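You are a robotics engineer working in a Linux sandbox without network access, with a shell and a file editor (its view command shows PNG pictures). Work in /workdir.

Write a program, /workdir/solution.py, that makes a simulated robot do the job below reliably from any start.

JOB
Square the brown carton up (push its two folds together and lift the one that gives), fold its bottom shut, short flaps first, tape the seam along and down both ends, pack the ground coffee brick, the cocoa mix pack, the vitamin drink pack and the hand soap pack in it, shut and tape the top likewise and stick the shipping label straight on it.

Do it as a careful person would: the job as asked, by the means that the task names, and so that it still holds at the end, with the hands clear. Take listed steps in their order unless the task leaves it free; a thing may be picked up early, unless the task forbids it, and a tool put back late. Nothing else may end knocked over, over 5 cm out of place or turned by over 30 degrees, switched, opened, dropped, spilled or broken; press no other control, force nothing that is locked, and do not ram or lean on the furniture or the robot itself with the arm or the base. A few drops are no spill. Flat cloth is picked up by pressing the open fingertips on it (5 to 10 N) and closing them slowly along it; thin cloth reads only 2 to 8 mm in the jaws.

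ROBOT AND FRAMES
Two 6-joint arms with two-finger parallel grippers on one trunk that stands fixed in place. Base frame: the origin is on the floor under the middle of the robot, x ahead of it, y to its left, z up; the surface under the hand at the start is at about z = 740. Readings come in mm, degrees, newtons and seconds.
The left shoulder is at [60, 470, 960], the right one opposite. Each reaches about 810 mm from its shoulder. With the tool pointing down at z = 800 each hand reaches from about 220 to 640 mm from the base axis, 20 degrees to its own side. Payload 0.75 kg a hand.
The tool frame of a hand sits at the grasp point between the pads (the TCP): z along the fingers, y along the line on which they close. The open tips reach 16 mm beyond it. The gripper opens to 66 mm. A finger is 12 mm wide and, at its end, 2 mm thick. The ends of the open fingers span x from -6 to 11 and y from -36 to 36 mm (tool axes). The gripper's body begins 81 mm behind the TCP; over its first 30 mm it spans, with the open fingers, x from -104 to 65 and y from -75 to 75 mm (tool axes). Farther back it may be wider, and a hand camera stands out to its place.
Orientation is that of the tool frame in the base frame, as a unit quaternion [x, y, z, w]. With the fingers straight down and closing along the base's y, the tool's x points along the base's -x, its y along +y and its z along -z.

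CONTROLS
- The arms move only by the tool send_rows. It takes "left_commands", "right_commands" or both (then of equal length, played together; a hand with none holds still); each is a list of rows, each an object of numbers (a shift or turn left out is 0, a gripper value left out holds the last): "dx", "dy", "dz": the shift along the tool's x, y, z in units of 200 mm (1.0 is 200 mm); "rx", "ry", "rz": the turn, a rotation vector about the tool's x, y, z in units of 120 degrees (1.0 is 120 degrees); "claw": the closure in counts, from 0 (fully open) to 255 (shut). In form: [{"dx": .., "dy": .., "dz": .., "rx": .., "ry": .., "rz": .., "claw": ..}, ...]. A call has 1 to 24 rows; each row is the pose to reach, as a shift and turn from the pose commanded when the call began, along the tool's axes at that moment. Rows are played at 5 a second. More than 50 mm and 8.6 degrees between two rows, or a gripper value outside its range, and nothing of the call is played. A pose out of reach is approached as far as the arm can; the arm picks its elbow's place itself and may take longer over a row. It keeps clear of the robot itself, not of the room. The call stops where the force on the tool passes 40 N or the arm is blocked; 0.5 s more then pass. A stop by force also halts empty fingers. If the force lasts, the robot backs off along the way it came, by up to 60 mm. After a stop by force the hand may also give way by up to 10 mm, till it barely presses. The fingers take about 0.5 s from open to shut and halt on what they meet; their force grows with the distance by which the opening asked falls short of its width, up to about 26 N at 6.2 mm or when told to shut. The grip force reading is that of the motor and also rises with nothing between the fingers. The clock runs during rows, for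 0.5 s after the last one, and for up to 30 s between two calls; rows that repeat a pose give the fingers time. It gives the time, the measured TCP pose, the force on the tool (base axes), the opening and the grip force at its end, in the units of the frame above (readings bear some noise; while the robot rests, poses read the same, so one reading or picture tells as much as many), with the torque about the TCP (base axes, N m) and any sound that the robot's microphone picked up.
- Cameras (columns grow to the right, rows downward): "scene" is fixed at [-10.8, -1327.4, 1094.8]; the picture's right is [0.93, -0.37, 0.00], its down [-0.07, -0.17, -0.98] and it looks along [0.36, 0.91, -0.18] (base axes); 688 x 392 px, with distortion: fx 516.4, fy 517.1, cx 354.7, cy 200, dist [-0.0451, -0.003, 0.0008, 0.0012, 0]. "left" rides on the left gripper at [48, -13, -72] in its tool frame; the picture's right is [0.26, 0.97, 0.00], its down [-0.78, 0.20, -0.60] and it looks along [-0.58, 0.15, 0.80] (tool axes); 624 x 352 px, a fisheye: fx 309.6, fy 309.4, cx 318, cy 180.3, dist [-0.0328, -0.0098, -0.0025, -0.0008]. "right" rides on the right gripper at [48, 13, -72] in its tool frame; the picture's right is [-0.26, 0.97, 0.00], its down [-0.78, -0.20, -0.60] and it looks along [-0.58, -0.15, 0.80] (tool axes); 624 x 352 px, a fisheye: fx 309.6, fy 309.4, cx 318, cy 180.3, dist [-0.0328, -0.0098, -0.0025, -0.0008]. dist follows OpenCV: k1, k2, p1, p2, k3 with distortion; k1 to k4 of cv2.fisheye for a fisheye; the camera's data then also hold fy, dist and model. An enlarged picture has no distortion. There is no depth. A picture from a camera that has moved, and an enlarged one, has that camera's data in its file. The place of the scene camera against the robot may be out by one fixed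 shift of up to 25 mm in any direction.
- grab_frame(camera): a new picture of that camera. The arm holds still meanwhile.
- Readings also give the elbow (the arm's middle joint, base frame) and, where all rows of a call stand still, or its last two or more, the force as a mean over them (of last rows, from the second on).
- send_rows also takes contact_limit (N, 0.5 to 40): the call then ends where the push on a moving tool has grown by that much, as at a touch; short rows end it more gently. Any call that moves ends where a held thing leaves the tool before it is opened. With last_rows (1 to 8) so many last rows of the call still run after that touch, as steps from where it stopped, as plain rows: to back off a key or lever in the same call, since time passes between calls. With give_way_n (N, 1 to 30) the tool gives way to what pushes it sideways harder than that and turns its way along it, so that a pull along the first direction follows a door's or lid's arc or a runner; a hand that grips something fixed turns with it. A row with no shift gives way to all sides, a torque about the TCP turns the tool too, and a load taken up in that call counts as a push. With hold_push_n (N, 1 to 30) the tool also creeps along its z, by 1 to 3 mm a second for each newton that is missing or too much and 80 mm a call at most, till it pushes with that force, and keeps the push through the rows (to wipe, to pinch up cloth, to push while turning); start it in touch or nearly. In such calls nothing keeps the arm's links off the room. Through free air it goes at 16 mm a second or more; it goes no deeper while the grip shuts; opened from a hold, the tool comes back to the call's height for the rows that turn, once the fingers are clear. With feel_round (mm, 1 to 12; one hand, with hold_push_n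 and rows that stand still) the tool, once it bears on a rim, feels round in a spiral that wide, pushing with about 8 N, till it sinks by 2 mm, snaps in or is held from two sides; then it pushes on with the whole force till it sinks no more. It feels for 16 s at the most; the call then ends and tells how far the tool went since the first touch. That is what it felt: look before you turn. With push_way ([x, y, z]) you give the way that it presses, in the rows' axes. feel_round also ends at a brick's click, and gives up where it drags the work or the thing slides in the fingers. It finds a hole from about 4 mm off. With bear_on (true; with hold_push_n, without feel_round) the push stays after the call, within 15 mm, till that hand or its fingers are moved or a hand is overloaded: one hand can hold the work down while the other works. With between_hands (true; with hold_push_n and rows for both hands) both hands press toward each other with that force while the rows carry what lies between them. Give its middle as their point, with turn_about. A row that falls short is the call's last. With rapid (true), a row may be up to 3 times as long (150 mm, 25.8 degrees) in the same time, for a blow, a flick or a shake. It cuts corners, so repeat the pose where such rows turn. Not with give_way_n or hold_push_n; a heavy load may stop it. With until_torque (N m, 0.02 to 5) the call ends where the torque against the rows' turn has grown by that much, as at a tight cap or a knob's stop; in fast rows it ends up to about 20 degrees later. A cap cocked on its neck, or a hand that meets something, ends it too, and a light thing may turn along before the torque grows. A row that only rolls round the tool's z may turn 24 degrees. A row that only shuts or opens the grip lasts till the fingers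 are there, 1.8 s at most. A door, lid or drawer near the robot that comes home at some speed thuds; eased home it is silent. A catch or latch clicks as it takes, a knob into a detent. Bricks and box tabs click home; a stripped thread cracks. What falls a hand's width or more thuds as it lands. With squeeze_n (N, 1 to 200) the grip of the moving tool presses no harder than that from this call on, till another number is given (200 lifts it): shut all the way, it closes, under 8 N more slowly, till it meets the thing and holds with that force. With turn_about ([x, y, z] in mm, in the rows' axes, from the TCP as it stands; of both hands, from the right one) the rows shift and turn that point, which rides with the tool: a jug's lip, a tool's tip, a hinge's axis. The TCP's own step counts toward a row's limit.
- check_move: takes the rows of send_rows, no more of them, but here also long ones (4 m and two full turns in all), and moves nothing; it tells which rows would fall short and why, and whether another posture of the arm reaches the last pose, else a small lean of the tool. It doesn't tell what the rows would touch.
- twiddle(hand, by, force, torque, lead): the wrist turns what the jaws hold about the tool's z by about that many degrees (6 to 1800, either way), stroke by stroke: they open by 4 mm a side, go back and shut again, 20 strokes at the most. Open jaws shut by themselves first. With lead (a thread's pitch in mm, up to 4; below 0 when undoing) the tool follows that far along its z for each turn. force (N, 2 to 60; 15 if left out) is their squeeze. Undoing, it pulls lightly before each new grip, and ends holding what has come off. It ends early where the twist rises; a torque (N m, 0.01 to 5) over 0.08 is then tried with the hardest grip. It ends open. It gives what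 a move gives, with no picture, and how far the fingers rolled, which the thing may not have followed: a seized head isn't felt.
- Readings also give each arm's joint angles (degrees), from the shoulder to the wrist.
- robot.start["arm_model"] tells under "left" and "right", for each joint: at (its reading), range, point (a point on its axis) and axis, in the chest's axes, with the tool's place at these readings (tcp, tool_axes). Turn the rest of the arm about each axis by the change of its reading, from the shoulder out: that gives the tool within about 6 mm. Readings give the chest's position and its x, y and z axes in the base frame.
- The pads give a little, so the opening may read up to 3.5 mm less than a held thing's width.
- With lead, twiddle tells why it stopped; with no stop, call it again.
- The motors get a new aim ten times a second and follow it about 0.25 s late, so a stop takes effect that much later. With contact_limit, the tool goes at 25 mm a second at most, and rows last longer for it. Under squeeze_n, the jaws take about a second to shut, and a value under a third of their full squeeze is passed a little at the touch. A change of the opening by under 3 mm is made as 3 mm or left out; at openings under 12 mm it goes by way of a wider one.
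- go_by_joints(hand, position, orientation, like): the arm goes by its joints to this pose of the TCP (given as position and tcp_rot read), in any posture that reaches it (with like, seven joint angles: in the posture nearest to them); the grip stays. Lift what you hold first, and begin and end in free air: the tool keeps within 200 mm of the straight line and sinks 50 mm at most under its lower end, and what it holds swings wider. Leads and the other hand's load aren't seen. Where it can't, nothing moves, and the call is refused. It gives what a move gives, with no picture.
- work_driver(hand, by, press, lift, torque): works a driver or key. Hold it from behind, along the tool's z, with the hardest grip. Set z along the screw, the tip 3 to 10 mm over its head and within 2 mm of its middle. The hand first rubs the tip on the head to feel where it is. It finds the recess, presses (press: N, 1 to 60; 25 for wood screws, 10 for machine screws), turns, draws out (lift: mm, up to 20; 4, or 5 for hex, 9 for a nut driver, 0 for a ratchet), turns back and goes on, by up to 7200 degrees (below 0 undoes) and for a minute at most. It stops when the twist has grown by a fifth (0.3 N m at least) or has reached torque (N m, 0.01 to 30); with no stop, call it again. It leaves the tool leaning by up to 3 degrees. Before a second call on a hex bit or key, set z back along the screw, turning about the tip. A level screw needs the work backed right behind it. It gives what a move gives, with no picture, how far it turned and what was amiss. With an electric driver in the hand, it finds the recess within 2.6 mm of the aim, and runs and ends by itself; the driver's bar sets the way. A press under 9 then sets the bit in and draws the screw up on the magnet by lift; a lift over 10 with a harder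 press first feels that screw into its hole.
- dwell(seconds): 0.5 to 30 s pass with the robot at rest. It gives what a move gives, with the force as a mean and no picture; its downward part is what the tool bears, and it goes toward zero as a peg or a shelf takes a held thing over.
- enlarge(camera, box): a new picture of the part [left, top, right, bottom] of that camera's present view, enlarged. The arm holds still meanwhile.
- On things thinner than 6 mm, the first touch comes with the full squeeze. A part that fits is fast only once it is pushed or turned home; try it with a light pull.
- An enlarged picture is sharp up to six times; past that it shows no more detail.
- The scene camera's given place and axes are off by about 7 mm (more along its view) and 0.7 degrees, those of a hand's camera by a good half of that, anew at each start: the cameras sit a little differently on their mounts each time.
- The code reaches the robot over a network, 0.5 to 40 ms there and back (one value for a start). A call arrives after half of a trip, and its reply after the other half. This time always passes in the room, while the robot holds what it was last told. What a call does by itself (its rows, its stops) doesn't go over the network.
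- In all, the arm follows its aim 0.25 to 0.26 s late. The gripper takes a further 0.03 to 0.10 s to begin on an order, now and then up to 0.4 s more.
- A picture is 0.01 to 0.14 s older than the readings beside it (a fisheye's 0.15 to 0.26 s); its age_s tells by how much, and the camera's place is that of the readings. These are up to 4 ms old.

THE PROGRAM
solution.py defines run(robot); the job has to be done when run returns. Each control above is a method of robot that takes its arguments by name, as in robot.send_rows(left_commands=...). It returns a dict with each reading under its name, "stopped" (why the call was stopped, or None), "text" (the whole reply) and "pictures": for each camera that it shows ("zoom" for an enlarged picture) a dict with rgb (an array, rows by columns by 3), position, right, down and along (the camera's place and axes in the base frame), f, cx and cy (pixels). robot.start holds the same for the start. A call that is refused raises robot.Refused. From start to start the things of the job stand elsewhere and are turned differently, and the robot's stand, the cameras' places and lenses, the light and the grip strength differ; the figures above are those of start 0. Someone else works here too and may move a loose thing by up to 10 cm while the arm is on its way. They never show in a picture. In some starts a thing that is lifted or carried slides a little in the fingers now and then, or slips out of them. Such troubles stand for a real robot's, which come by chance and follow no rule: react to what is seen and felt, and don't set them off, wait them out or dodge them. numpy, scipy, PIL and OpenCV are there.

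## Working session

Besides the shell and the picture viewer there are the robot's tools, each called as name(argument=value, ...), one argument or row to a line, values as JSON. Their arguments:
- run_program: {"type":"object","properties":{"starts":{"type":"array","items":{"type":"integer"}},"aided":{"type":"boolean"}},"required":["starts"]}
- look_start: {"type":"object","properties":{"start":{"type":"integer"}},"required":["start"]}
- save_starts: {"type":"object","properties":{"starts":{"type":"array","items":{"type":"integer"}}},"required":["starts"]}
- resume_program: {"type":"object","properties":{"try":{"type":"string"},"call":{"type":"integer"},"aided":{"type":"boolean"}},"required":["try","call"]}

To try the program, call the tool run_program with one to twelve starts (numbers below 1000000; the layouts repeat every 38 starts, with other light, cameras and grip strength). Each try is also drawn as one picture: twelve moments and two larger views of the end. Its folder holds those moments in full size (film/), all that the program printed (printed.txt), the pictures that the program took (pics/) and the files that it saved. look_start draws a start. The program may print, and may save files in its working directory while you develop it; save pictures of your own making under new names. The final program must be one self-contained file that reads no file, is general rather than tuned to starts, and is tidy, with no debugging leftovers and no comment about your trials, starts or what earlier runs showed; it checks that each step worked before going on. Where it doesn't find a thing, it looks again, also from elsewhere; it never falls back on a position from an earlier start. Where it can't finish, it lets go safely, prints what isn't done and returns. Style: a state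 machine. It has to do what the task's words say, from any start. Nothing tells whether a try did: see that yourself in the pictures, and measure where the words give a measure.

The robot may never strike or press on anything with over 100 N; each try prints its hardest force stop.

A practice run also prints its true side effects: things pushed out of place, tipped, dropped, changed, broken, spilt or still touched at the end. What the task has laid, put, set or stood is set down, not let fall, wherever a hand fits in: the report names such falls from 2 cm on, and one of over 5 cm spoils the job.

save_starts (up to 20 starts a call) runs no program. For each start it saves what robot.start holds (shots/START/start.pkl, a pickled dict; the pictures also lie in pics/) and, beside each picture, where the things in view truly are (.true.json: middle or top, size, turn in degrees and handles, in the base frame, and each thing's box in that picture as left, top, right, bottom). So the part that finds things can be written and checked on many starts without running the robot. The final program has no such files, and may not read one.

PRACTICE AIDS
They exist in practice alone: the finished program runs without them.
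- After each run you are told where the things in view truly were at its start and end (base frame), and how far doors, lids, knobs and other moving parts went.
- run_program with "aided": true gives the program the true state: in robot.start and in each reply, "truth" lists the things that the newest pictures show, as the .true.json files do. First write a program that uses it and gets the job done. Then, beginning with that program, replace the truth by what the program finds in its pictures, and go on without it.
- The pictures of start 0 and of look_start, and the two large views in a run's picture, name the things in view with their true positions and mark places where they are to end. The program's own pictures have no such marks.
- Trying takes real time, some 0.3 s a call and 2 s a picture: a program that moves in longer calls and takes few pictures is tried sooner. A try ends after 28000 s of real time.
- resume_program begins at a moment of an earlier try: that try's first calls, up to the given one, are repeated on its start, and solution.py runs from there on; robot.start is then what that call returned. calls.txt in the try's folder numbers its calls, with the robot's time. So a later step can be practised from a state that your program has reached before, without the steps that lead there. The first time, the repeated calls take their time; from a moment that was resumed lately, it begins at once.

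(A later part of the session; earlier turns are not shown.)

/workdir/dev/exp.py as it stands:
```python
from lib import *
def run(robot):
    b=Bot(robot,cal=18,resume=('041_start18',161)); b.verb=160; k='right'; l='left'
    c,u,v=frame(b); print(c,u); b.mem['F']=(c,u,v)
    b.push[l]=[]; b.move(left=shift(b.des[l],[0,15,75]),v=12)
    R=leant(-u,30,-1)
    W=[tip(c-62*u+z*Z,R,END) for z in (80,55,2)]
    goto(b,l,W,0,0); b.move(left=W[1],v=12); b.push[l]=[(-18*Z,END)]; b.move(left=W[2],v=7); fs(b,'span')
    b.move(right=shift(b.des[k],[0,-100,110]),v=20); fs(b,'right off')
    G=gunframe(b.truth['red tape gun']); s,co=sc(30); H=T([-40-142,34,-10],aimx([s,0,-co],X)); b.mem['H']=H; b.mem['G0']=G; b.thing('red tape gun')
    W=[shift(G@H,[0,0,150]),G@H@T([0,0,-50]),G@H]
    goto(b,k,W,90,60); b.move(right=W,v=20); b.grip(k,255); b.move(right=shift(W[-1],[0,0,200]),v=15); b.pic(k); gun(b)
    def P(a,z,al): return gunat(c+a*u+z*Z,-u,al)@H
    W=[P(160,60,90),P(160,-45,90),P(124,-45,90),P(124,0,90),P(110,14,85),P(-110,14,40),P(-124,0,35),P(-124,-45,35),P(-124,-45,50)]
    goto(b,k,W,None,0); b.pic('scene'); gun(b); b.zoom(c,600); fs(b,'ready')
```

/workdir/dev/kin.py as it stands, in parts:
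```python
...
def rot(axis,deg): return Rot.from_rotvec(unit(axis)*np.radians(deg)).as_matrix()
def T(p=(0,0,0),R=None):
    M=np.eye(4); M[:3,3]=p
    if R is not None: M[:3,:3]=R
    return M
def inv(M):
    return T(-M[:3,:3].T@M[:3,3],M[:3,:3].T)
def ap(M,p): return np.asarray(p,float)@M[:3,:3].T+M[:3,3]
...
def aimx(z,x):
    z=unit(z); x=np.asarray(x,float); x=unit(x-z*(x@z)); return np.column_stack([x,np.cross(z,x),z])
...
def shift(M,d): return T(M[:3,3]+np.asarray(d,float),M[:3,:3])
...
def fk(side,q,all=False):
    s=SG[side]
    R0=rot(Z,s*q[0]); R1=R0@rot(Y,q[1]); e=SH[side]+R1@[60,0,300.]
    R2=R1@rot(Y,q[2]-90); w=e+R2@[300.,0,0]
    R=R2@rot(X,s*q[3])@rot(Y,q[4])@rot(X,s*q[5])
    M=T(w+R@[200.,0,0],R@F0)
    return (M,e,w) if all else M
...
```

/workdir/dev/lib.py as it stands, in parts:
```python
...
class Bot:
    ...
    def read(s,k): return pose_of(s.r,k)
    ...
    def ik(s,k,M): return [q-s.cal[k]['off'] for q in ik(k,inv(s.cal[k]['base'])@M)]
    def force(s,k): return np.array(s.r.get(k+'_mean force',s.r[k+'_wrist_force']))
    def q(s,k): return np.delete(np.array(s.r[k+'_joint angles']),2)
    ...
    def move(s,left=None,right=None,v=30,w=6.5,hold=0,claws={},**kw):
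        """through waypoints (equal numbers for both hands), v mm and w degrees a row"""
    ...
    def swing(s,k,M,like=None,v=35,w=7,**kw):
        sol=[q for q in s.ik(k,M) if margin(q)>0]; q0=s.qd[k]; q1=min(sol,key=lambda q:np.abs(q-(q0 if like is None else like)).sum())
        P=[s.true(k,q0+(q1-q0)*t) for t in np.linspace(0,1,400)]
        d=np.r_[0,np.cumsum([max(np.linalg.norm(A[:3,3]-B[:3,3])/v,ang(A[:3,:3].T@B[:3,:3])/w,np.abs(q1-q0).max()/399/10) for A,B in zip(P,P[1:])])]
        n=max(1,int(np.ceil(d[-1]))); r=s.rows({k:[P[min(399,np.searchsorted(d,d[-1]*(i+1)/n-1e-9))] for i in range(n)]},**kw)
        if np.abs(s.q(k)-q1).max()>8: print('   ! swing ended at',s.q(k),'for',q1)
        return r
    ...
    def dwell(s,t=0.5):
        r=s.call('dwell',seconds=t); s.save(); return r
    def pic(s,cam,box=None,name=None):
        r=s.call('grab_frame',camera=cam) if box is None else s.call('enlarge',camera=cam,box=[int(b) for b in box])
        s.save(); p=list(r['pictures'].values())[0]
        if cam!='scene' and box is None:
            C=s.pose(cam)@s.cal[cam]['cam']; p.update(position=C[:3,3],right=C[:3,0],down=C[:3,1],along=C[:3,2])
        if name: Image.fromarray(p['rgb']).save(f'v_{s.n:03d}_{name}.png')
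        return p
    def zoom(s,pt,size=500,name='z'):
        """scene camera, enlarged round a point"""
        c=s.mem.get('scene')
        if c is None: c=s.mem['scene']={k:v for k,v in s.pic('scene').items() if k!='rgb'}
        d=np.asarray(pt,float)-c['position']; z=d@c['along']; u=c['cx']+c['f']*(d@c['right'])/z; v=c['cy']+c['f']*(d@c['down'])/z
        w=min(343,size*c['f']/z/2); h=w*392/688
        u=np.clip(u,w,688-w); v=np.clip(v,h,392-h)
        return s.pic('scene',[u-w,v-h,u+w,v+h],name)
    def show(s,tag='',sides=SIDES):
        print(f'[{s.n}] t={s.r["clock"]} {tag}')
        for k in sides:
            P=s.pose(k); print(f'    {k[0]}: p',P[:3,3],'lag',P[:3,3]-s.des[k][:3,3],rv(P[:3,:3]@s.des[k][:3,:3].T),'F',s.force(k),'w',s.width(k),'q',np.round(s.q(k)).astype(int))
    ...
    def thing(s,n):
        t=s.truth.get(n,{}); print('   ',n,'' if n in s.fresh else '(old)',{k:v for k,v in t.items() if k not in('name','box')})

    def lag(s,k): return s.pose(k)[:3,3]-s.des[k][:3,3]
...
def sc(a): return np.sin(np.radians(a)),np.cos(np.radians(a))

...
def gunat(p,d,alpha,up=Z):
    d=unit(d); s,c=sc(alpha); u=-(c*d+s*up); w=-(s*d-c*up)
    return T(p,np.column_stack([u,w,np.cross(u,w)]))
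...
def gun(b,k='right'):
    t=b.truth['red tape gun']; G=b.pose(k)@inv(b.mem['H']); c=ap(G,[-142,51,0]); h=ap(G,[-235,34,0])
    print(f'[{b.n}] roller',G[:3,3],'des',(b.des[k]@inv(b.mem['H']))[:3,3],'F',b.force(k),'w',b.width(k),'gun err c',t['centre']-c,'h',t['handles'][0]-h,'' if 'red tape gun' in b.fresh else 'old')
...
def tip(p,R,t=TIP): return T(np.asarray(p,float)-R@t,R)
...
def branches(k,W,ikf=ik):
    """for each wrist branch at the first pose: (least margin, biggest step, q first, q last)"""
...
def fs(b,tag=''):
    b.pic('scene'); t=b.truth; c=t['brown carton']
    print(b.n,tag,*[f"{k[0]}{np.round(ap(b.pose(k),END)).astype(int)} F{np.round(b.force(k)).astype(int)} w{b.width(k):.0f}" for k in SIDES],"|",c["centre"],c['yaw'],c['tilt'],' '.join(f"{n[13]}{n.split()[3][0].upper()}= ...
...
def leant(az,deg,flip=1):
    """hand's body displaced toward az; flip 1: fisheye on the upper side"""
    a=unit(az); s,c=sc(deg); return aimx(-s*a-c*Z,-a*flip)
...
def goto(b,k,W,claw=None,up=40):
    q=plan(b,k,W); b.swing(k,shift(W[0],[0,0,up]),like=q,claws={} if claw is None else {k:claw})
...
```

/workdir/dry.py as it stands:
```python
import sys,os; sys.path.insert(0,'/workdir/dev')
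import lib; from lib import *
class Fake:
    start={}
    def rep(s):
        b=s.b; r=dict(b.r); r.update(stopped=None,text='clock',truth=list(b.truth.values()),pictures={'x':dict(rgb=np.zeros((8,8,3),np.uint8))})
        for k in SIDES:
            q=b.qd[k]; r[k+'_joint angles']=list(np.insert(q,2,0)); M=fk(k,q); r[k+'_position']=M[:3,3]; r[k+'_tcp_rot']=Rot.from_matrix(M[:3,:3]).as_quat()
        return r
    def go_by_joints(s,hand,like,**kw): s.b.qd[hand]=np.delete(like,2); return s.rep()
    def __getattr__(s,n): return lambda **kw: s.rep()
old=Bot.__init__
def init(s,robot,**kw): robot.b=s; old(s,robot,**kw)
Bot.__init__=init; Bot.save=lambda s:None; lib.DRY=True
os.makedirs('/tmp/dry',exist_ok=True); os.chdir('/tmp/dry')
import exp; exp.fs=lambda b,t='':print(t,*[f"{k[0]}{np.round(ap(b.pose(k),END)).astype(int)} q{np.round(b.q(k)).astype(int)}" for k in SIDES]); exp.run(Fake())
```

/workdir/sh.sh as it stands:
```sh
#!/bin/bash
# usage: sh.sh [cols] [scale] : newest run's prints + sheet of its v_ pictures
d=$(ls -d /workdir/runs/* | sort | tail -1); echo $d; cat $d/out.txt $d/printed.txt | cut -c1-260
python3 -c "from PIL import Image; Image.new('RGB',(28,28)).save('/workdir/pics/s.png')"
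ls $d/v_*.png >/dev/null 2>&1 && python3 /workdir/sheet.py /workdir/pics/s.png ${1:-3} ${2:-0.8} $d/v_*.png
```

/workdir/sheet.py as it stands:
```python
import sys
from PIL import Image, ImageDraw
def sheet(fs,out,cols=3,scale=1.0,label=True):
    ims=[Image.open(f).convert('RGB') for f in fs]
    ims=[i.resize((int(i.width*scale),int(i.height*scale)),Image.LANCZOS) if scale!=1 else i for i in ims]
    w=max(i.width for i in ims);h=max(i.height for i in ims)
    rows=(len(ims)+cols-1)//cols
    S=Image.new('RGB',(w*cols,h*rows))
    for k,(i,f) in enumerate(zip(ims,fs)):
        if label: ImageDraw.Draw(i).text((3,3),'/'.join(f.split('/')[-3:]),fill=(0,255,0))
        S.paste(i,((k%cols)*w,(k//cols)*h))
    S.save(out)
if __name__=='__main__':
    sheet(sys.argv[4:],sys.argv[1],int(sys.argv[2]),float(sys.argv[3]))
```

```bash
cd /workdir; sed -i "s/R=leant(-u,30,-1)/R=rot(Z,-25)@leant(-u,38,-1)/" dev/exp.py; python3 dry.py | head -20; python3 - <<'E'
import sys; sys.path.insert(0,'/workdir/dev')
from lib import *
for fl in (1,-1):
  R=rot(Z,-25)@leant(-X,38,fl); print(branches('left',[tip(np.array([335,-67,917.+z]),R,END) for z in (80,2)]))
E
```

```text
[397.  -66.5 917. ] [ 1.  0. -0.]
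   plan left (36, 2, array([ 72,  31,  62, -29,  63,  59]), array([ 72,  34,  72, -33,  52,  67]))
span l[335 -68 919] q[ 72  34  72 -33  52  67] r[432 -83 924] q[30 25 90 55 56 90]
right off l[335 -68 919] q[ 72  34  72 -33  52  67] r[ 432 -183 1034] q[18 11 90 49 74 94]
    red tape gun  {'centre': [439.0, -526.0, 769.0], 'size': [307.0, 125.0, 58.0], 'yaw': 10.0, 'tilt': 0, 'foot_top_z': [740.0, 798.0], 'handles': [[350.0, -559.0, 769.0]]}
   plan right (36, 15, array([-22,  -5, 132,  35,  34, 124]), array([-22,  22, 137, 114,  20,  41]))
[171] roller [ 587.7 -551.6  969. ] des [ 587.7 -551.6  969. ] F [-4.  -9.1 23.3] w 0.0 gun err c [   0.    0. -200.] h [  -0.4   -0.1 -200. ] 
   plan right (-99, 0, None, None)
[(36, 3, array([  72,   31,   63,  -31,   62, -124]), array([  72,   34,   73,  -35,   51, -116])), (26, 3, array([ 72,  31,  63, 149, -62,  56]), array([ 72,  34,  73, 145, -51,  64]))]
[(36, 3, array([ 72,  31,  63, -31,  62,  56]), array([ 72,  34,  73, -35,  51,  64])), (26, 3, array([  72,   31,   63,  149,  -62, -124]), array([  72,   34,   73,  145,  -51, -116]))]Traceback (most recent call last):
  File "/workdir/dry.py", line 16, in <module>
    import exp; exp.fs=lambda b,t='':print(t,*[f"{k[0]}{np.round(ap(b.pose(k),END)).astype(int)} q{np.round(b.q(k)).astype(int)}" for k in SIDES]); exp.run(Fake())
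                                                                                                                                                    ~~~~~~~^^^^^^^^
  File "/workdir/dev/exp.py", line 15, in run
    goto(b,k,W,None,0); b.pic('scene'); gun(b); b.zoom(c,600); fs(b,'ready')
    ~~~~^^^^^^^^^^^^^^
  File "/workdir/dev/lib.py", line 233, in goto
    q=plan(b,k,W); b.swing(k,shift(W[0],[0,0,up]),like=q,claws={} if claw is None else {k:claw})
                   ~~~~~~~^^^^^^^^^^^^^^^^^^^^^^^^^^^^^^^^^^^^^^^^^^^^^^^^^^^^^^^^^^^^^^^^^^^^^^
  File "/workdir/dev/lib.py", line 110, in swing
    sol=[q for q in s.ik(k,M) if margin(q)>0]; q0=s.qd[k]; q1=min(sol,key=lambda q:np.abs(q-(q0 if like is None else like)).sum())
                                                              ~~~^^^^^^^^^^^^^^^^^^^^^^^^^^^^^^^^^^^^^^^^^^^^^^^^^^^^^^^^^^^^^^^^^
ValueError: min() iterable argument is empty
```

```bash
cd /workdir; python3 - <<'E'
s=open('dev/exp.py').read()
i=s.index("    W=[P(160,60,90)")
s=s[:i]+"""    W=[shift(P(150,-45,85),-200*v),P(150,-45,85),P(124,-45,85),P(124,0,85),P(110,14,78),P(0,14,60),P(-110,14,40),P(-124,0,35),P(-124,-45,35),P(-124,-45,50)]
    goto(b,k,W,None,0); b.move(right=W[1],v=20); b.pic('scene'); gun(b); b.zoom(c,600); fs(b,'ready')
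    for M in W: print(b.ik(k,M)[0],np.linalg.norm(M[:3,3]-200*M[:3,2]-SH[k]))
"""
open('dev/exp.py','w').write(s)
E
python3 dry.py | tail -14
```

```text
[171] roller [ 587.7 -551.6  969. ] des [ 587.7 -551.6  969. ] F [-4.  -9.1 23.3] w 0.0 gun err c [   0.    0. -200.] h [  -0.4   -0.1 -200. ] 
   plan right (17, 88, array([   4,   35,   58, -116,  -80,   84]), array([ 71, -14, 135,   6,  -5, -48]))
[175] roller [546.9 -62.  872. ] des [546.9 -62.  872. ] F [-4.  -9.1 23.3] w 0.0 gun err c [-146.3 -465.2 -248.9] h [-210.3 -497.4 -340.1] 
ready l[335 -68 919] q[ 72  34  72 -33  52  67] r[ 565  -38 1048] q[  24   53   25 -123  -71  108]
[  3.7  35.2  57.6  63.8  86.9 -95.9] 545.5108336507204
[ 24.2  53.   24.5  57.2  77.6 -71.7] 591.2573677245928
[ 25.3  41.9  45.4  59.6  71.2 -79.5] 569.0630527639787
[ 25.3  44.6  31.8  56.5  77.5 -70. ] 586.0783872754864
[ 27.6  30.   55.2  57.4  67.1 -81.9] 552.5926268992082
[  42.9   -2.8  106.    66.    35.5 -107.9] 403.96138684742596
[  76.5  -18.7  133.  -116.8   13.9   68.9] 294.4551085342994
[  84.2  -16.4  137.9 -123.4   25.9   74.8] 273.08612875512966
[  84.2   -9.9  142.5 -139.2   33.7   92.4] 251.80758230909063
[  70.8  -14.3  135.2 -173.7   11.7  132.3] 283.24795926043697
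```

```bash
cd /workdir; python3 - <<'E'
s=open('dev/exp.py').read()
s=s.replace("goto(b,k,W,None,0); b.move(right=W[1],v=20)","b.swing(k,W[0],like=[4,35,58,64,87,-96]); b.move(right=W[1],v=20)").replace("    for M in W: print","    if 0: print")
open('dev/exp.py','w').write(s)
E
cat > /tmp/t.py <<'E'
import sys; sys.path.insert(0,'/workdir/dev')
from lib import *
s,co=sc(30); H=T([-40-142,34,-10],aimx([s,0,-co],X))
G=T([587.7,-551.6,969],rot(Z,10)); q0=ik('right',G@H)[0]; q1=np.array([4,35,58,64,87,-96]); print(q0)
for t in np.linspace(0,1,9):
    g=fk('right',q0+(q1-q0)*t)@inv(H); print(g[:3,3],ap(g,[-295,34,0]),ap(g,[-103,58,0]))
E
python3 /tmp/t.py
```

```text
[-21.7 -12.4 128.9  24.2  39.9 132.9]
[ 587.7 -551.6  969. ] [ 291.3 -569.3  969. ] [ 476.2 -512.4  969. ]
[ 604.  -436.6  990.9] [ 351.3 -592.4  983.7] [ 487.7 -455.1  981.3]
[ 576.4 -337.1 1007.4] [ 428.8 -594.6 1001.1] [ 484.9 -409.8  990.1]
[ 520.5 -272.1 1013.3] [ 510.9 -568.7 1024. ] [ 477.8 -380.5  993.4]
[ 461.3 -248.6 1003. ] [ 581.4 -515.3 1054.6] [ 477.8 -365.   990.4]
[ 425.2 -257.9  975.4] [ 625.3 -443.7 1092.1] [ 492.8 -354.6  982.8]
[ 430.1 -278.2  936.4] [ 634.5 -369.4 1131.5] [ 524.1 -338.1  975.8]
[ 477.4 -283.2  900. ] [ 611.  -308.8 1164. ] [ 564.9 -306.3  976.1]
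[ 550.6 -253.5  883.6] [ 566.9 -272.2 1179.5] [ 602.2 -256.9  989.9]
```

resume_program(
  try="041_start18",
  call=161,
  aided=true,
)

```text
start 18: the program ran to its end; ended at 212 s after 18 calls; force stops 0; side effects: wj carton back bottom is still touched; wj carton front bottom is still touched; wj gun is still touched; picture: runs/042_start18/film.png
truly, at the start (base frame, mm): brown carton middle [420.0, -135.0, 742.0], turned -90.0 degrees; ground coffee brick middle [335.0, 60.0, 760.0], turned 0.0 degrees; brown carton inside top [375.0, -135.0, 818.0], turned -90.0 degrees; cocoa mix pack middle [321.0, 220.0, 758.0], turned 137.0 degrees; vitamin drink pack middle [428.0, 107.0, 755.0], turned -84.0 degrees; hand soap pack middle [451.0, 198.0, 755.0], turned 174.0 degrees; shipping label middle [545.0, 100.0, 815.0], turned -90.0 degrees; brown carton front bottom flap middle [331.0, -135.0, 742.0], turned to 0.0 degrees (shut 90.0, open 0.0); brown carton left bottom flap middle [335.0, -100.0, 748.0], turned to 0.0 degrees (shut 90.0, open 0.0); label feeder middle [571.0, 100.0, 777.0], turned -90.0 degrees; brown carton left wall middle [420.0, -100.0, 748.0], turned to 2.0 degrees (shut 90.0, open 0.0); brown carton back bottom flap middle [331.0, -285.0, 751.0], turned to 0.0 degrees (shut 90.0, open 0.0); brown carton back wall middle [420.0, -285.0, 751.0], turned to 178.0 degrees (shut 90.0, open 0.0); brown carton right bottom flap middle [335.0, -320.0, 744.0], turned to -0.0 degrees (shut 90.0, open 0.0); brown carton left top flap middle [505.0, -100.0, 748.0], turned to 0.0 degrees (shut 90.0, open 0.0); brown carton front top flap middle [509.0, -135.0, 742.0], turned to 0.0 degrees (shut 90.0, open 0.0)
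truly, at the end (base frame, mm): brown carton middle [398.0, 5.0, 866.0], turned -178.0 degrees; brown carton inside top [401.0, -72.0, 911.0], turned -178.0 degrees; cocoa mix pack middle [321.0, 220.0, 758.0], turned 137.0 degrees; vitamin drink pack middle [419.0, 130.0, 755.0], turned -85.0 degrees; hand soap pack middle [451.0, 198.0, 755.0], turned 174.0 degrees; shipping label middle [545.0, 100.0, 815.0], turned -90.0 degrees; brown carton right bottom flap middle [323.0, -76.0, 907.0], turned to 98.1 degrees (shut 90.0, open 0.0); red tape gun middle [594.0, -51.0, 1013.0], turned 60.0 degrees; brown carton right wall middle [286.0, -76.0, 866.0], turned to 87.4 degrees (shut 90.0, open 0.0); brown carton front bottom flap middle [399.0, -34.0, 916.0], turned to 90.4 degrees (shut 90.0, open 0.0); brown carton back bottom flap middle [395.0, -111.0, 916.0], turned to 90.5 degrees (shut 90.0, open 0.0); brown carton back wall middle [397.0, -149.0, 866.0], turned to 92.6 degrees (shut 90.0, open 0.0); brown carton left bottom flap middle [471.0, -68.0, 911.0], turned to 92.9 degrees (shut 90.0, open 0.0); brown carton right top flap middle [286.0, -76.0, 781.0], turned to -0.0 degrees (shut 90.0, open 0.0); brown carton front top flap middle [398.0, 9.0, 777.0], turned to -6.6 degrees (shut 90.0, open 0.0); brown carton back top flap middle [397.0, -146.0, 778.0], turned to 4.8 degrees (shut 90.0, open 0.0)
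truly, parts that move: brown carton front bottom flap turns from 90 (shut) to 0 (open) degrees: 0 at the start, -43 to 90.6 on the way, 90.4 at the end; brown carton left bottom flap turns from 90 (shut) to 0 (open) degrees: 0 at the start, 0 to 103.3 on the way, 92.9 at the end; brown carton left wall turns from 90 (shut) to 0 (open) degrees: 2 at the start, 2 to 87.4 on the way, 87.4 at the end; brown carton back bottom flap turns from 90 (shut) to 0 (open) degrees: 0 at the start, 0 to 90.7 on the way, 90.5 at the end; brown carton back wall turns from 90 (shut) to 0 (open) degrees: 178 at the start, 92.6 to 178 on the way, 92.6 at the end; brown carton right bottom flap turns from 90 (shut) to 0 (open) degrees: -0 at the start, -0 to 103.2 on the way, 98.1 at the end; brown carton left top flap turns from 90 (shut) to 0 (open) degrees: 0 at the start, 0 to 0 on the way, -0 at the end; brown carton front top flap turns from 90 (shut) to 0 (open) degrees: 0 at the start, -6.6 to 0 on the way, -6.6 at the end
```

```bash
cd /workdir; ./sh.sh 2 1
```

```text
/workdir/runs/042_start18
[397.  -66.5 917. ] [ 1.  0. -0.]
   plan left (36, 2, array([ 72,  31,  62, -29,  63,  59]), array([ 72,  34,  72, -33,  52,  67]))
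166 span l[331 -67 921] F[-7  8 35] w65 r[434 -90 919] F[ -4 -12  26] w0 | [398.0, 7.0, 866.0] -178.0 90 bB=91 bT=3 fB=90 fT=-5 lB=94 lT=-0 lW=87 rB=101 rT=-0
168 right off l[330 -69 921] F[-4 -1 31] w65 r[ 434 -183 1031] F[ 0  1 -3] w0 | [398.0, 5.0, 866.0] -178.0 90 bB=90 bT=5 fB=90 fT=-6 lB=93 lT=-0 lW=87 rB=98 rT=-0
    red tape gun (old) {'centre': [439.0, -526.0, 769.0], 'size': [307.0, 125.0, 58.0], 'yaw': 10.0, 'tilt': 0, 'foot_top_z': [740.0, 798.0], 'handles': [[350.0, -559.0, 769.0]]}
   plan right (36, 15, array([-22,  -5, 132,  35,  34, 124]), array([-22,  22, 137, 114,  20,  41]))
[173] roller [ 587.1 -551.8  957.5] des [ 587.7 -551.6  969. ] F [ 0.3  0.5 -6.6] w 21.8 gun err c [-3.5  1.   0. ] h [-3.8  0.7  1.5] 
[177] roller [540.9 -66.9 851.7] des [546.9 -62.  872. ] F [-6.9 -3.3 -4.3] w 21.8 gun err c [ 7.9 10.1 24.1] h [  1.2 -11.6  20. ] 
179 ready l[330 -70 921] F[-3  1 28] w65 r[ 566  -37 1026] F[-7 -3 -4] w22 | [398.0, 5.0, 866.0] -178.0 90 bB=90 bT=5 fB=90 fT=-7 lB=93 lT=-0 lW=87 rB=98 rT=-0
```

View /workdir/pics/s.png

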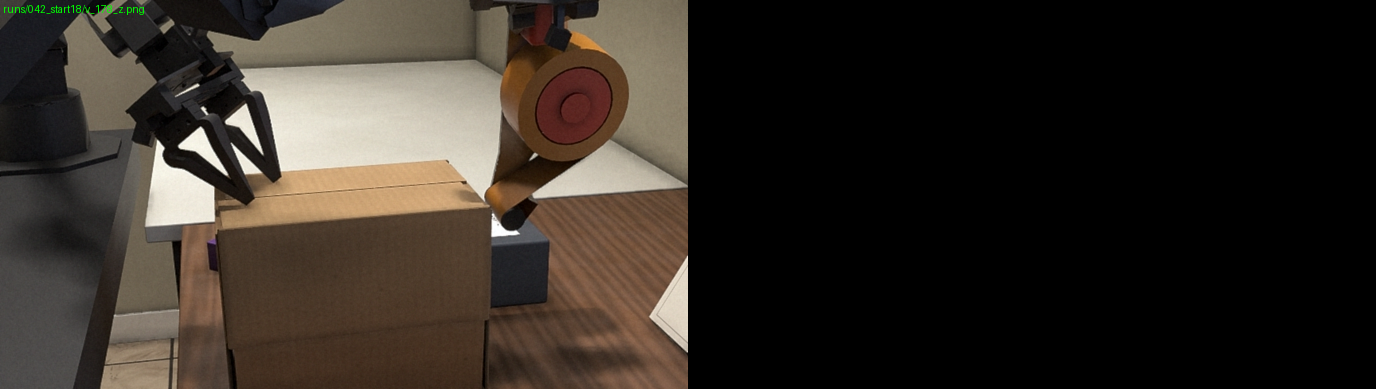

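```bash
cd /workdir
cat > dev/exp.py <<'E'
from lib import *
def run(robot):
    b=Bot(robot,cal=18,resume=('042_start18',179)); b.verb=160; k='right'; l='left'
    b.pic(k,name='r'); gun(b); b.show(); b.thing('red tape gun'); print(b.qd[k])
    b.push[l]=[(-9*Z,END)]; b.move(left=shift(b.des[l],[0,0,1])); fs(b)
    b.move(right=shift(b.des[k],[0,-80,0])); b.pic(k); gun(b); b.show()
E
tail -8 runs/042_start18/calls.txt; ls runs/042_start18/pics
```

```text
172 200.2 s send_rows
173 200.3 s grab_frame
174 205.8 s send_rows
175 208.8 s send_rows
176 211.4 s send_rows
177 211.5 s grab_frame
178 211.6 s enlarge
179 211.8 s grab_frame
201_zoom.json
201_zoom.png
207_scene.json
207_scene.png
209_scene.json
209_scene.png
215_right.json
215_right.png
220_scene.json
220_scene.png
221_zoom.json
221_zoom.png
222_scene.json
222_scene.png
```

resume_program(
  try="042_start18",
  call=179,
  aided=true,
)

```text
start 18: the program ran to its end; ended at 215 s after 5 calls; force stops 0; side effects: wj carton back bottom is still touched; wj carton front bottom is still touched; wj gun is still touched; picture: runs/043_start18/film.png
truly, at the start (base frame, mm): brown carton middle [420.0, -135.0, 742.0], turned -90.0 degrees; ground coffee brick middle [335.0, 60.0, 760.0], turned 0.0 degrees; brown carton inside top [375.0, -135.0, 818.0], turned -90.0 degrees; cocoa mix pack middle [321.0, 220.0, 758.0], turned 137.0 degrees; vitamin drink pack middle [428.0, 107.0, 755.0], turned -84.0 degrees; hand soap pack middle [451.0, 198.0, 755.0], turned 174.0 degrees; shipping label middle [545.0, 100.0, 815.0], turned -90.0 degrees; brown carton front bottom flap middle [331.0, -135.0, 742.0], turned to 0.0 degrees (shut 90.0, open 0.0); brown carton left bottom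 flap middle [335.0, -100.0, 748.0], turned to 0.0 degrees (shut 90.0, open 0.0); label feeder middle [571.0, 100.0, 777.0], turned -90.0 degrees; brown carton left wall middle [420.0, -100.0, 748.0], turned to 2.0 degrees (shut 90.0, open 0.0); brown carton back bottom flap middle [331.0, -285.0, 751.0], turned to 0.0 degrees (shut 90.0, open 0.0); brown carton back wall middle [420.0, -285.0, 751.0], turned to 178.0 degrees (shut 90.0, open 0.0); brown carton right bottom flap middle [335.0, -320.0, 744.0], turned to -0.0 degrees (shut 90.0, open 0.0); brown carton left top flap middle [505.0, -100.0, 748.0], turned to 0.0 degrees (shut 90.0, open 0.0); brown carton front top flap middle [509.0, -135.0, 742.0], turned to 0.0 degrees (shut 90.0, open 0.0)
truly, at the end (base frame, mm): brown carton middle [399.0, 4.0, 866.0], turned -178.0 degrees; ground coffee brick middle [335.0, 60.0, 760.0], turned 0.0 degrees; brown carton inside top [401.0, -73.0, 911.0], turned -178.0 degrees; cocoa mix pack middle [321.0, 220.0, 758.0], turned 137.0 degrees; hand soap pack middle [451.0, 198.0, 755.0], turned 174.0 degrees; shipping label middle [545.0, 100.0, 815.0], turned -90.0 degrees; brown carton right bottom flap middle [324.0, -77.0, 908.0], turned to 98.0 degrees (shut 90.0, open 0.0); red tape gun middle [579.0, -149.0, 913.0], turned -133.0 degrees; brown carton right wall middle [286.0, -77.0, 866.0], turned to 87.4 degrees (shut 90.0, open 0.0); brown carton front bottom flap middle [400.0, -34.0, 918.0], turned to 88.2 degrees (shut 90.0, open 0.0); brown carton back bottom flap middle [396.0, -112.0, 918.0], turned to 89.0 degrees (shut 90.0, open 0.0); brown carton left bottom flap middle [471.0, -69.0, 911.0], turned to 92.8 degrees (shut 90.0, open 0.0);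 brown carton left wall middle [510.0, -70.0, 866.0], turned to 87.4 degrees (shut 90.0, open 0.0); brown carton back wall middle [397.0, -150.0, 866.0], turned to 92.6 degrees (shut 90.0, open 0.0); brown carton right top flap middle [286.0, -76.0, 781.0], turned to -0.0 degrees (shut 90.0, open 0.0); brown carton left top flap middle [509.0, -70.0, 781.0], turned to 1.5 degrees (shut 90.0, open 0.0)
truly, parts that move: brown carton front bottom flap turns from 90 (shut) to 0 (open) degrees: 0 at the start, 0 to 90.6 on the way, 88.2 at the end; brown carton left bottom flap turns from 90 (shut) to 0 (open) degrees: 0 at the start, 0 to 99.2 on the way, 92.8 at the end; brown carton left wall turns from 90 (shut) to 0 (open) degrees: 2 at the start, 2 to 87.4 on the way, 87.4 at the end; brown carton back bottom flap turns from 90 (shut) to 0 (open) degrees: 0 at the start, 0 to 90.7 on the way, 89 at the end; brown carton back wall turns from 90 (shut) to 0 (open) degrees: 178 at the start, 92.6 to 178 on the way, 92.6 at the end; brown carton right bottom flap turns from 90 (shut) to 0 (open) degrees: -0 at the start, -0 to 101.3 on the way, 98 at the end; brown carton left top flap turns from 90 (shut) to 0 (open) degrees: 0 at the start, 0 to 1.7 on the way, 1.5 at the end; brown carton front top flap turns from 90 (shut) to 0 (open) degrees: 0 at the start, 0 to 0 on the way, 0 at the end
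```

```bash
cd /workdir; ./sh.sh 2 1; python3 sheet.py pics/s.png 2 1 runs/042_start18/pics/*right.png runs/043_start18/v_*
```

```text
/workdir/runs/043_start18
[180] roller [540.9 -66.9 851.7] des [546.9 -62.  872. ] F [-6.9 -3.3 -4.3] w 21.8 gun err c [0.9 0.1 4.1] h [-1.8 -1.6  4. ] 
[180] t=211.4 
    l: p [321.4 -65.8 934. ] lag [-4.6 -1.4  2.4] [ 0.1 -0.1 -0.4] F [-2.8  1.  27.8] w 65.1 q [ 72  34  72 -34  53  67]
    r: p [ 565.9  -50.8 1034.8] lag [  1.2   0.7 -21.5] [-1.7  2.3  0.5] F [-6.9 -3.3 -4.3] w 21.8 q [ 24  57  20  56  80 -69]
    red tape gun  {'centre': [586.0, -61.0, 1000.0], 'size': [307.0, 125.0, 58.0], 'yaw': -8.0, 'tilt': 89, 'foot_top_z': [842.0, 1158.0], 'handles': [[562.0, -61.0, 1092.0]]}
[ 24.2  53.   24.5  57.2  77.6 -71.7]
182  l[330 -69 922] F[-5  8 15] w65 r[ 569  -36 1018] F[ 6  2 -3] w22 | [398.0, 4.0, 866.0] -178.0 90 bB=90 bT=5 fB=90 fT=-7? lB=93 lT=-0? lW=87 rB=98 rT=-0
   ! 183 ['stopped in row 3 (right hand): the arm was blocked; the commanded pose is now the measured one']
[184] roller [ 546.7 -155.9  797.7] des [ 546.7 -155.9  797.7] F [-8.6 -3.1 -5.2] w 21.5 gun err c [-17.   -4.2 -27. ] h [ -9.9  -2.7 -25.7] 
[184] t=214.7 
    l: p [321.3 -66.5 937. ] lag [-4.6 -2.   4.4] [ 0.  -0.4 -0.4] F [-0.8 -0.1  6.6] w 65.1 q [ 73  34  72 -34  53  67]
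    r: p [ 578.1 -134.3  979.2] lag [0. 0. 0.] [0. 0. 0.] F [-8.6 -3.1 -5.2] w 21.5 q [ 16  48  47  60  78 -87]
```

View /workdir/pics/s.png

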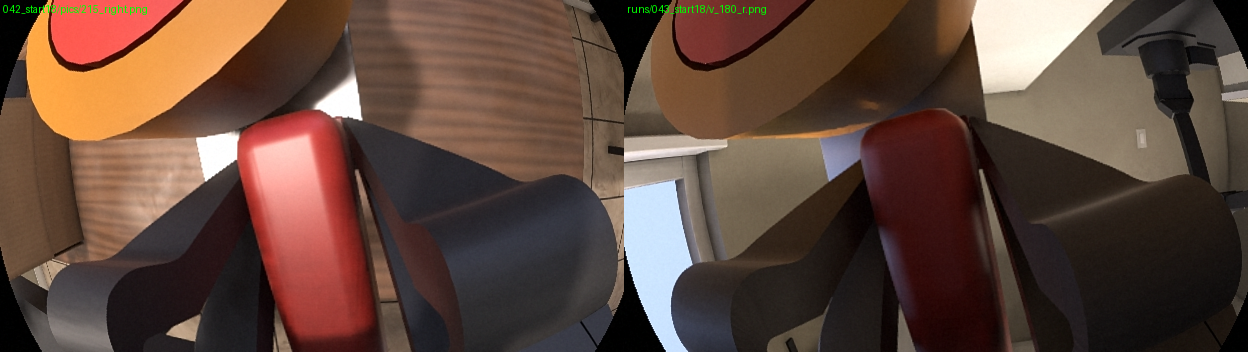

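```bash
cd /workdir; cat > dev/exp.py <<'E'
from lib import *
def run(robot):
    b=Bot(robot,cal=18,resume=('042_start18',175)); b.verb=260; k='right'; l='left'
    c,u,v=b.mem['F']; H=b.mem['H']
    def P(a,z,al): return gunat(c+a*u+z*Z,-u,al)@H
    def s(t): print(b.n,t,b.r['clock'],'q',b.q(k),'qd',b.qd[k],'lag',b.lag(k),'F',b.force(k))
    s('0')
    for i in range(3): r=b.dwell(1); s('dwell')
    print(r['text'][-300:])
    b.move(right=shift(b.des[k],[-40,0,0])); s('in')
    for y in range(5):
        b.move(right=shift(b.des[k],[3,40,0])); s('y'); b.dwell(1); s(' dw')
E
```

```text
(no output)
```

resume_program(
  try="042_start18",
  call=175,
  aided=true,
)

```text
start 18: the program ran to its end; ended at 228 s after 14 calls; force stops 0; side effects: wj carton back bottom is still touched; wj carton front bottom is still touched; wj gun is still touched; picture: runs/044_start18/film.png
truly, at the start (base frame, mm): brown carton middle [420.0, -135.0, 742.0], turned -90.0 degrees; ground coffee brick middle [335.0, 60.0, 760.0], turned 0.0 degrees; brown carton inside top [375.0, -135.0, 818.0], turned -90.0 degrees; cocoa mix pack middle [321.0, 220.0, 758.0], turned 137.0 degrees; vitamin drink pack middle [428.0, 107.0, 755.0], turned -84.0 degrees; hand soap pack middle [451.0, 198.0, 755.0], turned 174.0 degrees; shipping label middle [545.0, 100.0, 815.0], turned -90.0 degrees; brown carton front bottom flap middle [331.0, -135.0, 742.0], turned to 0.0 degrees (shut 90.0, open 0.0); brown carton left bottom flap middle [335.0, -100.0, 748.0], turned to 0.0 degrees (shut 90.0, open 0.0); label feeder middle [571.0, 100.0, 777.0], turned -90.0 degrees; brown carton left wall middle [420.0, -100.0, 748.0], turned to 2.0 degrees (shut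 90.0, open 0.0); brown carton back bottom flap middle [331.0, -285.0, 751.0], turned to 0.0 degrees (shut 90.0, open 0.0); brown carton back wall middle [420.0, -285.0, 751.0], turned to 178.0 degrees (shut 90.0, open 0.0); brown carton right bottom flap middle [335.0, -320.0, 744.0], turned to -0.0 degrees (shut 90.0, open 0.0); brown carton left top flap middle [505.0, -100.0, 748.0], turned to 0.0 degrees (shut 90.0, open 0.0); brown carton front top flap middle [509.0, -135.0, 742.0], turned to 0.0 degrees (shut 90.0, open 0.0)
truly, at the end (base frame, mm): brown carton middle [398.0, 4.0, 866.0], turned -178.0 degrees; ground coffee brick middle [335.0, 60.0, 760.0], turned 0.0 degrees; brown carton inside top [401.0, -72.0, 911.0], turned -178.0 degrees; cocoa mix pack middle [321.0, 220.0, 758.0], turned 137.0 degrees; hand soap pack middle [451.0, 198.0, 755.0], turned 174.0 degrees; shipping label middle [545.0, 100.0, 815.0], turned -90.0 degrees; brown carton right bottom flap middle [324.0, -77.0, 908.0], turned to 97.8 degrees (shut 90.0, open 0.0); red tape gun middle [566.0, -60.0, 1002.0], turned -4.0 degrees; brown carton right wall middle [286.0, -76.0, 866.0], turned to 87.4 degrees (shut 90.0, open 0.0); brown carton front bottom flap middle [400.0, -34.0, 916.0], turned to 90.4 degrees (shut 90.0, open 0.0); brown carton back bottom flap middle [396.0, -111.0, 916.0], turned to 90.5 degrees (shut 90.0, open 0.0); brown carton back wall middle [397.0, -149.0, 866.0], turned to 92.6 degrees (shut 90.0, open 0.0); brown carton left bottom flap middle [471.0, -69.0, 911.0], turned to 92.7 degrees (shut 90.0, open 0.0); brown carton right top flap middle [286.0, -76.0, 781.0], turned to -0.0 degrees (shut 90.0, open 0.0); brown carton left wall middle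 [509.0, -69.0, 866.0], turned to 87.4 degrees (shut 90.0, open 0.0); brown carton back top flap middle [397.0, -146.0, 778.0], turned to 4.8 degrees (shut 90.0, open 0.0)
truly, parts that move: brown carton front bottom flap turns from 90 (shut) to 0 (open) degrees: 0 at the start, 0 to 90.6 on the way, 90.4 at the end; brown carton left bottom flap turns from 90 (shut) to 0 (open) degrees: 0 at the start, 0 to 99.2 on the way, 92.7 at the end; brown carton left wall turns from 90 (shut) to 0 (open) degrees: 2 at the start, 2 to 87.4 on the way, 87.4 at the end; brown carton back bottom flap turns from 90 (shut) to 0 (open) degrees: 0 at the start, 0 to 90.7 on the way, 90.5 at the end; brown carton back wall turns from 90 (shut) to 0 (open) degrees: 178 at the start, 92.6 to 178 on the way, 92.6 at the end; brown carton right bottom flap turns from 90 (shut) to 0 (open) degrees: -0 at the start, -0 to 101.3 on the way, 97.8 at the end; brown carton left top flap turns from 90 (shut) to 0 (open) degrees: 0 at the start, 0 to 0 on the way, -0 at the end; brown carton front top flap turns from 90 (shut) to 0 (open) degrees: 0 at the start, 0 to 0 on the way, 0 at the end
```

```bash
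cd /workdir; ./sh.sh 2 1
```

```text
/workdir/runs/044_start18
175 0 208.8 q [  3.8  36.5  57.3  63.4  87.1 -95.2] qd [  3.7  35.2  57.6  63.8  86.9 -95.9] lag [  1.6   0.7 -12.3] F [-8.   0.1 -6. ]
176 dwell 210.6 q [  3.8  36.7  57.   63.6  87.2 -95.3] qd [  3.7  35.2  57.6  63.8  86.9 -95.9] lag [  2.2   1.1 -11.9] F [-7.9 -0.6 -5.7]
177 dwell 212.2 q [  3.8  36.7  56.9  63.6  87.3 -95.3] qd [  3.7  35.2  57.6  63.8  86.9 -95.9] lag [  2.    1.1 -11.3] F [-6.9 -0.6 -5. ]
178 dwell 213.7 q [  3.9  36.7  56.9  63.6  87.3 -95.3] qd [  3.7  35.2  57.6  63.8  86.9 -95.9] lag [  1.7   2.1 -11.4] F [-6.2 -0.7 -5.1]
5.07]
right_ft_torque: [0.05, 0.08, -0.01]
right_grip_width: 21.8
right_grip_force: 31.7
right_joint angles: [3.9, 36.7, 0.0, 56.9, 63.6, 87.3, -95.3]
right_elbow: [287.0, -454.9, 1164.9]
chest position: [-0.5, 0.0, 959.9]
chest axes: [[1.0, 0.0, 0.0003], [0.0, 1.0, -0.0001], [-0.0003, 0.0001, 1.0]]
179 in 214.7 q [   4.1   28.2   72.7   64.3   83.8 -101. ] qd [   4.1   25.9   73.1   64.6   83.5 -101.2] lag [  3.3   0.2 -18.4] F [ 7.   0.  -3.3]
180 y 215.7 q [  8.7  29.   70.1  64.2  80.1 -97.6] qd [  8.7  27.7  70.2  64.6  80.  -98. ] lag [  2.1  -0.3 -12.5] F [-6.7 -1.5 -5.8]
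181  dw 217.2 q [  8.7  29.   69.9  64.2  80.  -97.5] qd [  8.7  27.7  70.2  64.6  80.  -98. ] lag [  3.   -0.2 -11.4] F [-6.5 -1.4 -5. ]
182 y 218.4 q [ 13.1  31.9  65.4  63.7  77.  -93.8] qd [ 13.1  30.2  66.   64.2  77.  -94.2] lag [  4.3  -0.3 -14.1] F [-6.3 -0.2 -4.5]
183  dw 220.0 q [ 13.2  31.9  65.4  63.7  76.9 -93.8] qd [ 13.1  30.2  66.   64.2  77.  -94.2] lag [  4.2   0.6 -14.1] F [-4.7 -1.6 -4.6]
184 y 220.9 q [ 17.3  35.2  59.6  62.4  74.5 -89.7] qd [ 17.4  33.5  60.3  63.2  74.5 -89.8] lag [  4.6  -0.8 -14.8] F [-6.8 -2.3 -5.2]
185  dw 222.5 q [ 17.3  35.3  59.4  62.4  74.4 -89.4] qd [ 17.4  33.5  60.3  63.2  74.5 -89.8] lag [  5.5  -0.6 -14.5] F [-6.6 -2.5 -5.5]
186 y 223.6 q [ 21.5  39.9  51.5  60.9  72.9 -84. ] qd [ 21.4  38.   52.4  61.6  72.8 -84.6] lag [  3.6   1.7 -15.9] F [-8.2 -3.7 -5.8]
187  dw 225.1 q [ 21.5  40.   51.2  60.7  72.9 -83.8] qd [ 21.4  38.   52.4  61.6  72.8 -84.6] lag [  4.4   1.7 -15.6] F [-8.2 -3.4 -5.8]
188 y 226.1 q [ 25.1  46.1  40.6  58.6  72.9 -77.6] qd [ 25.1  44.3  41.1  59.   72.5 -77.9] lag [  2.2   0.6 -18.8] F [-9.1 -3.8 -5.9]
189  dw 227.7 q [ 25.1  46.2  40.3  58.5  72.9 -77.5] qd [ 25.1  44.3  41.1  59.   72.5 -77.9] lag [  2.8   0.7 -18.2] F [-8.7 -4.4 -5.8]
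```

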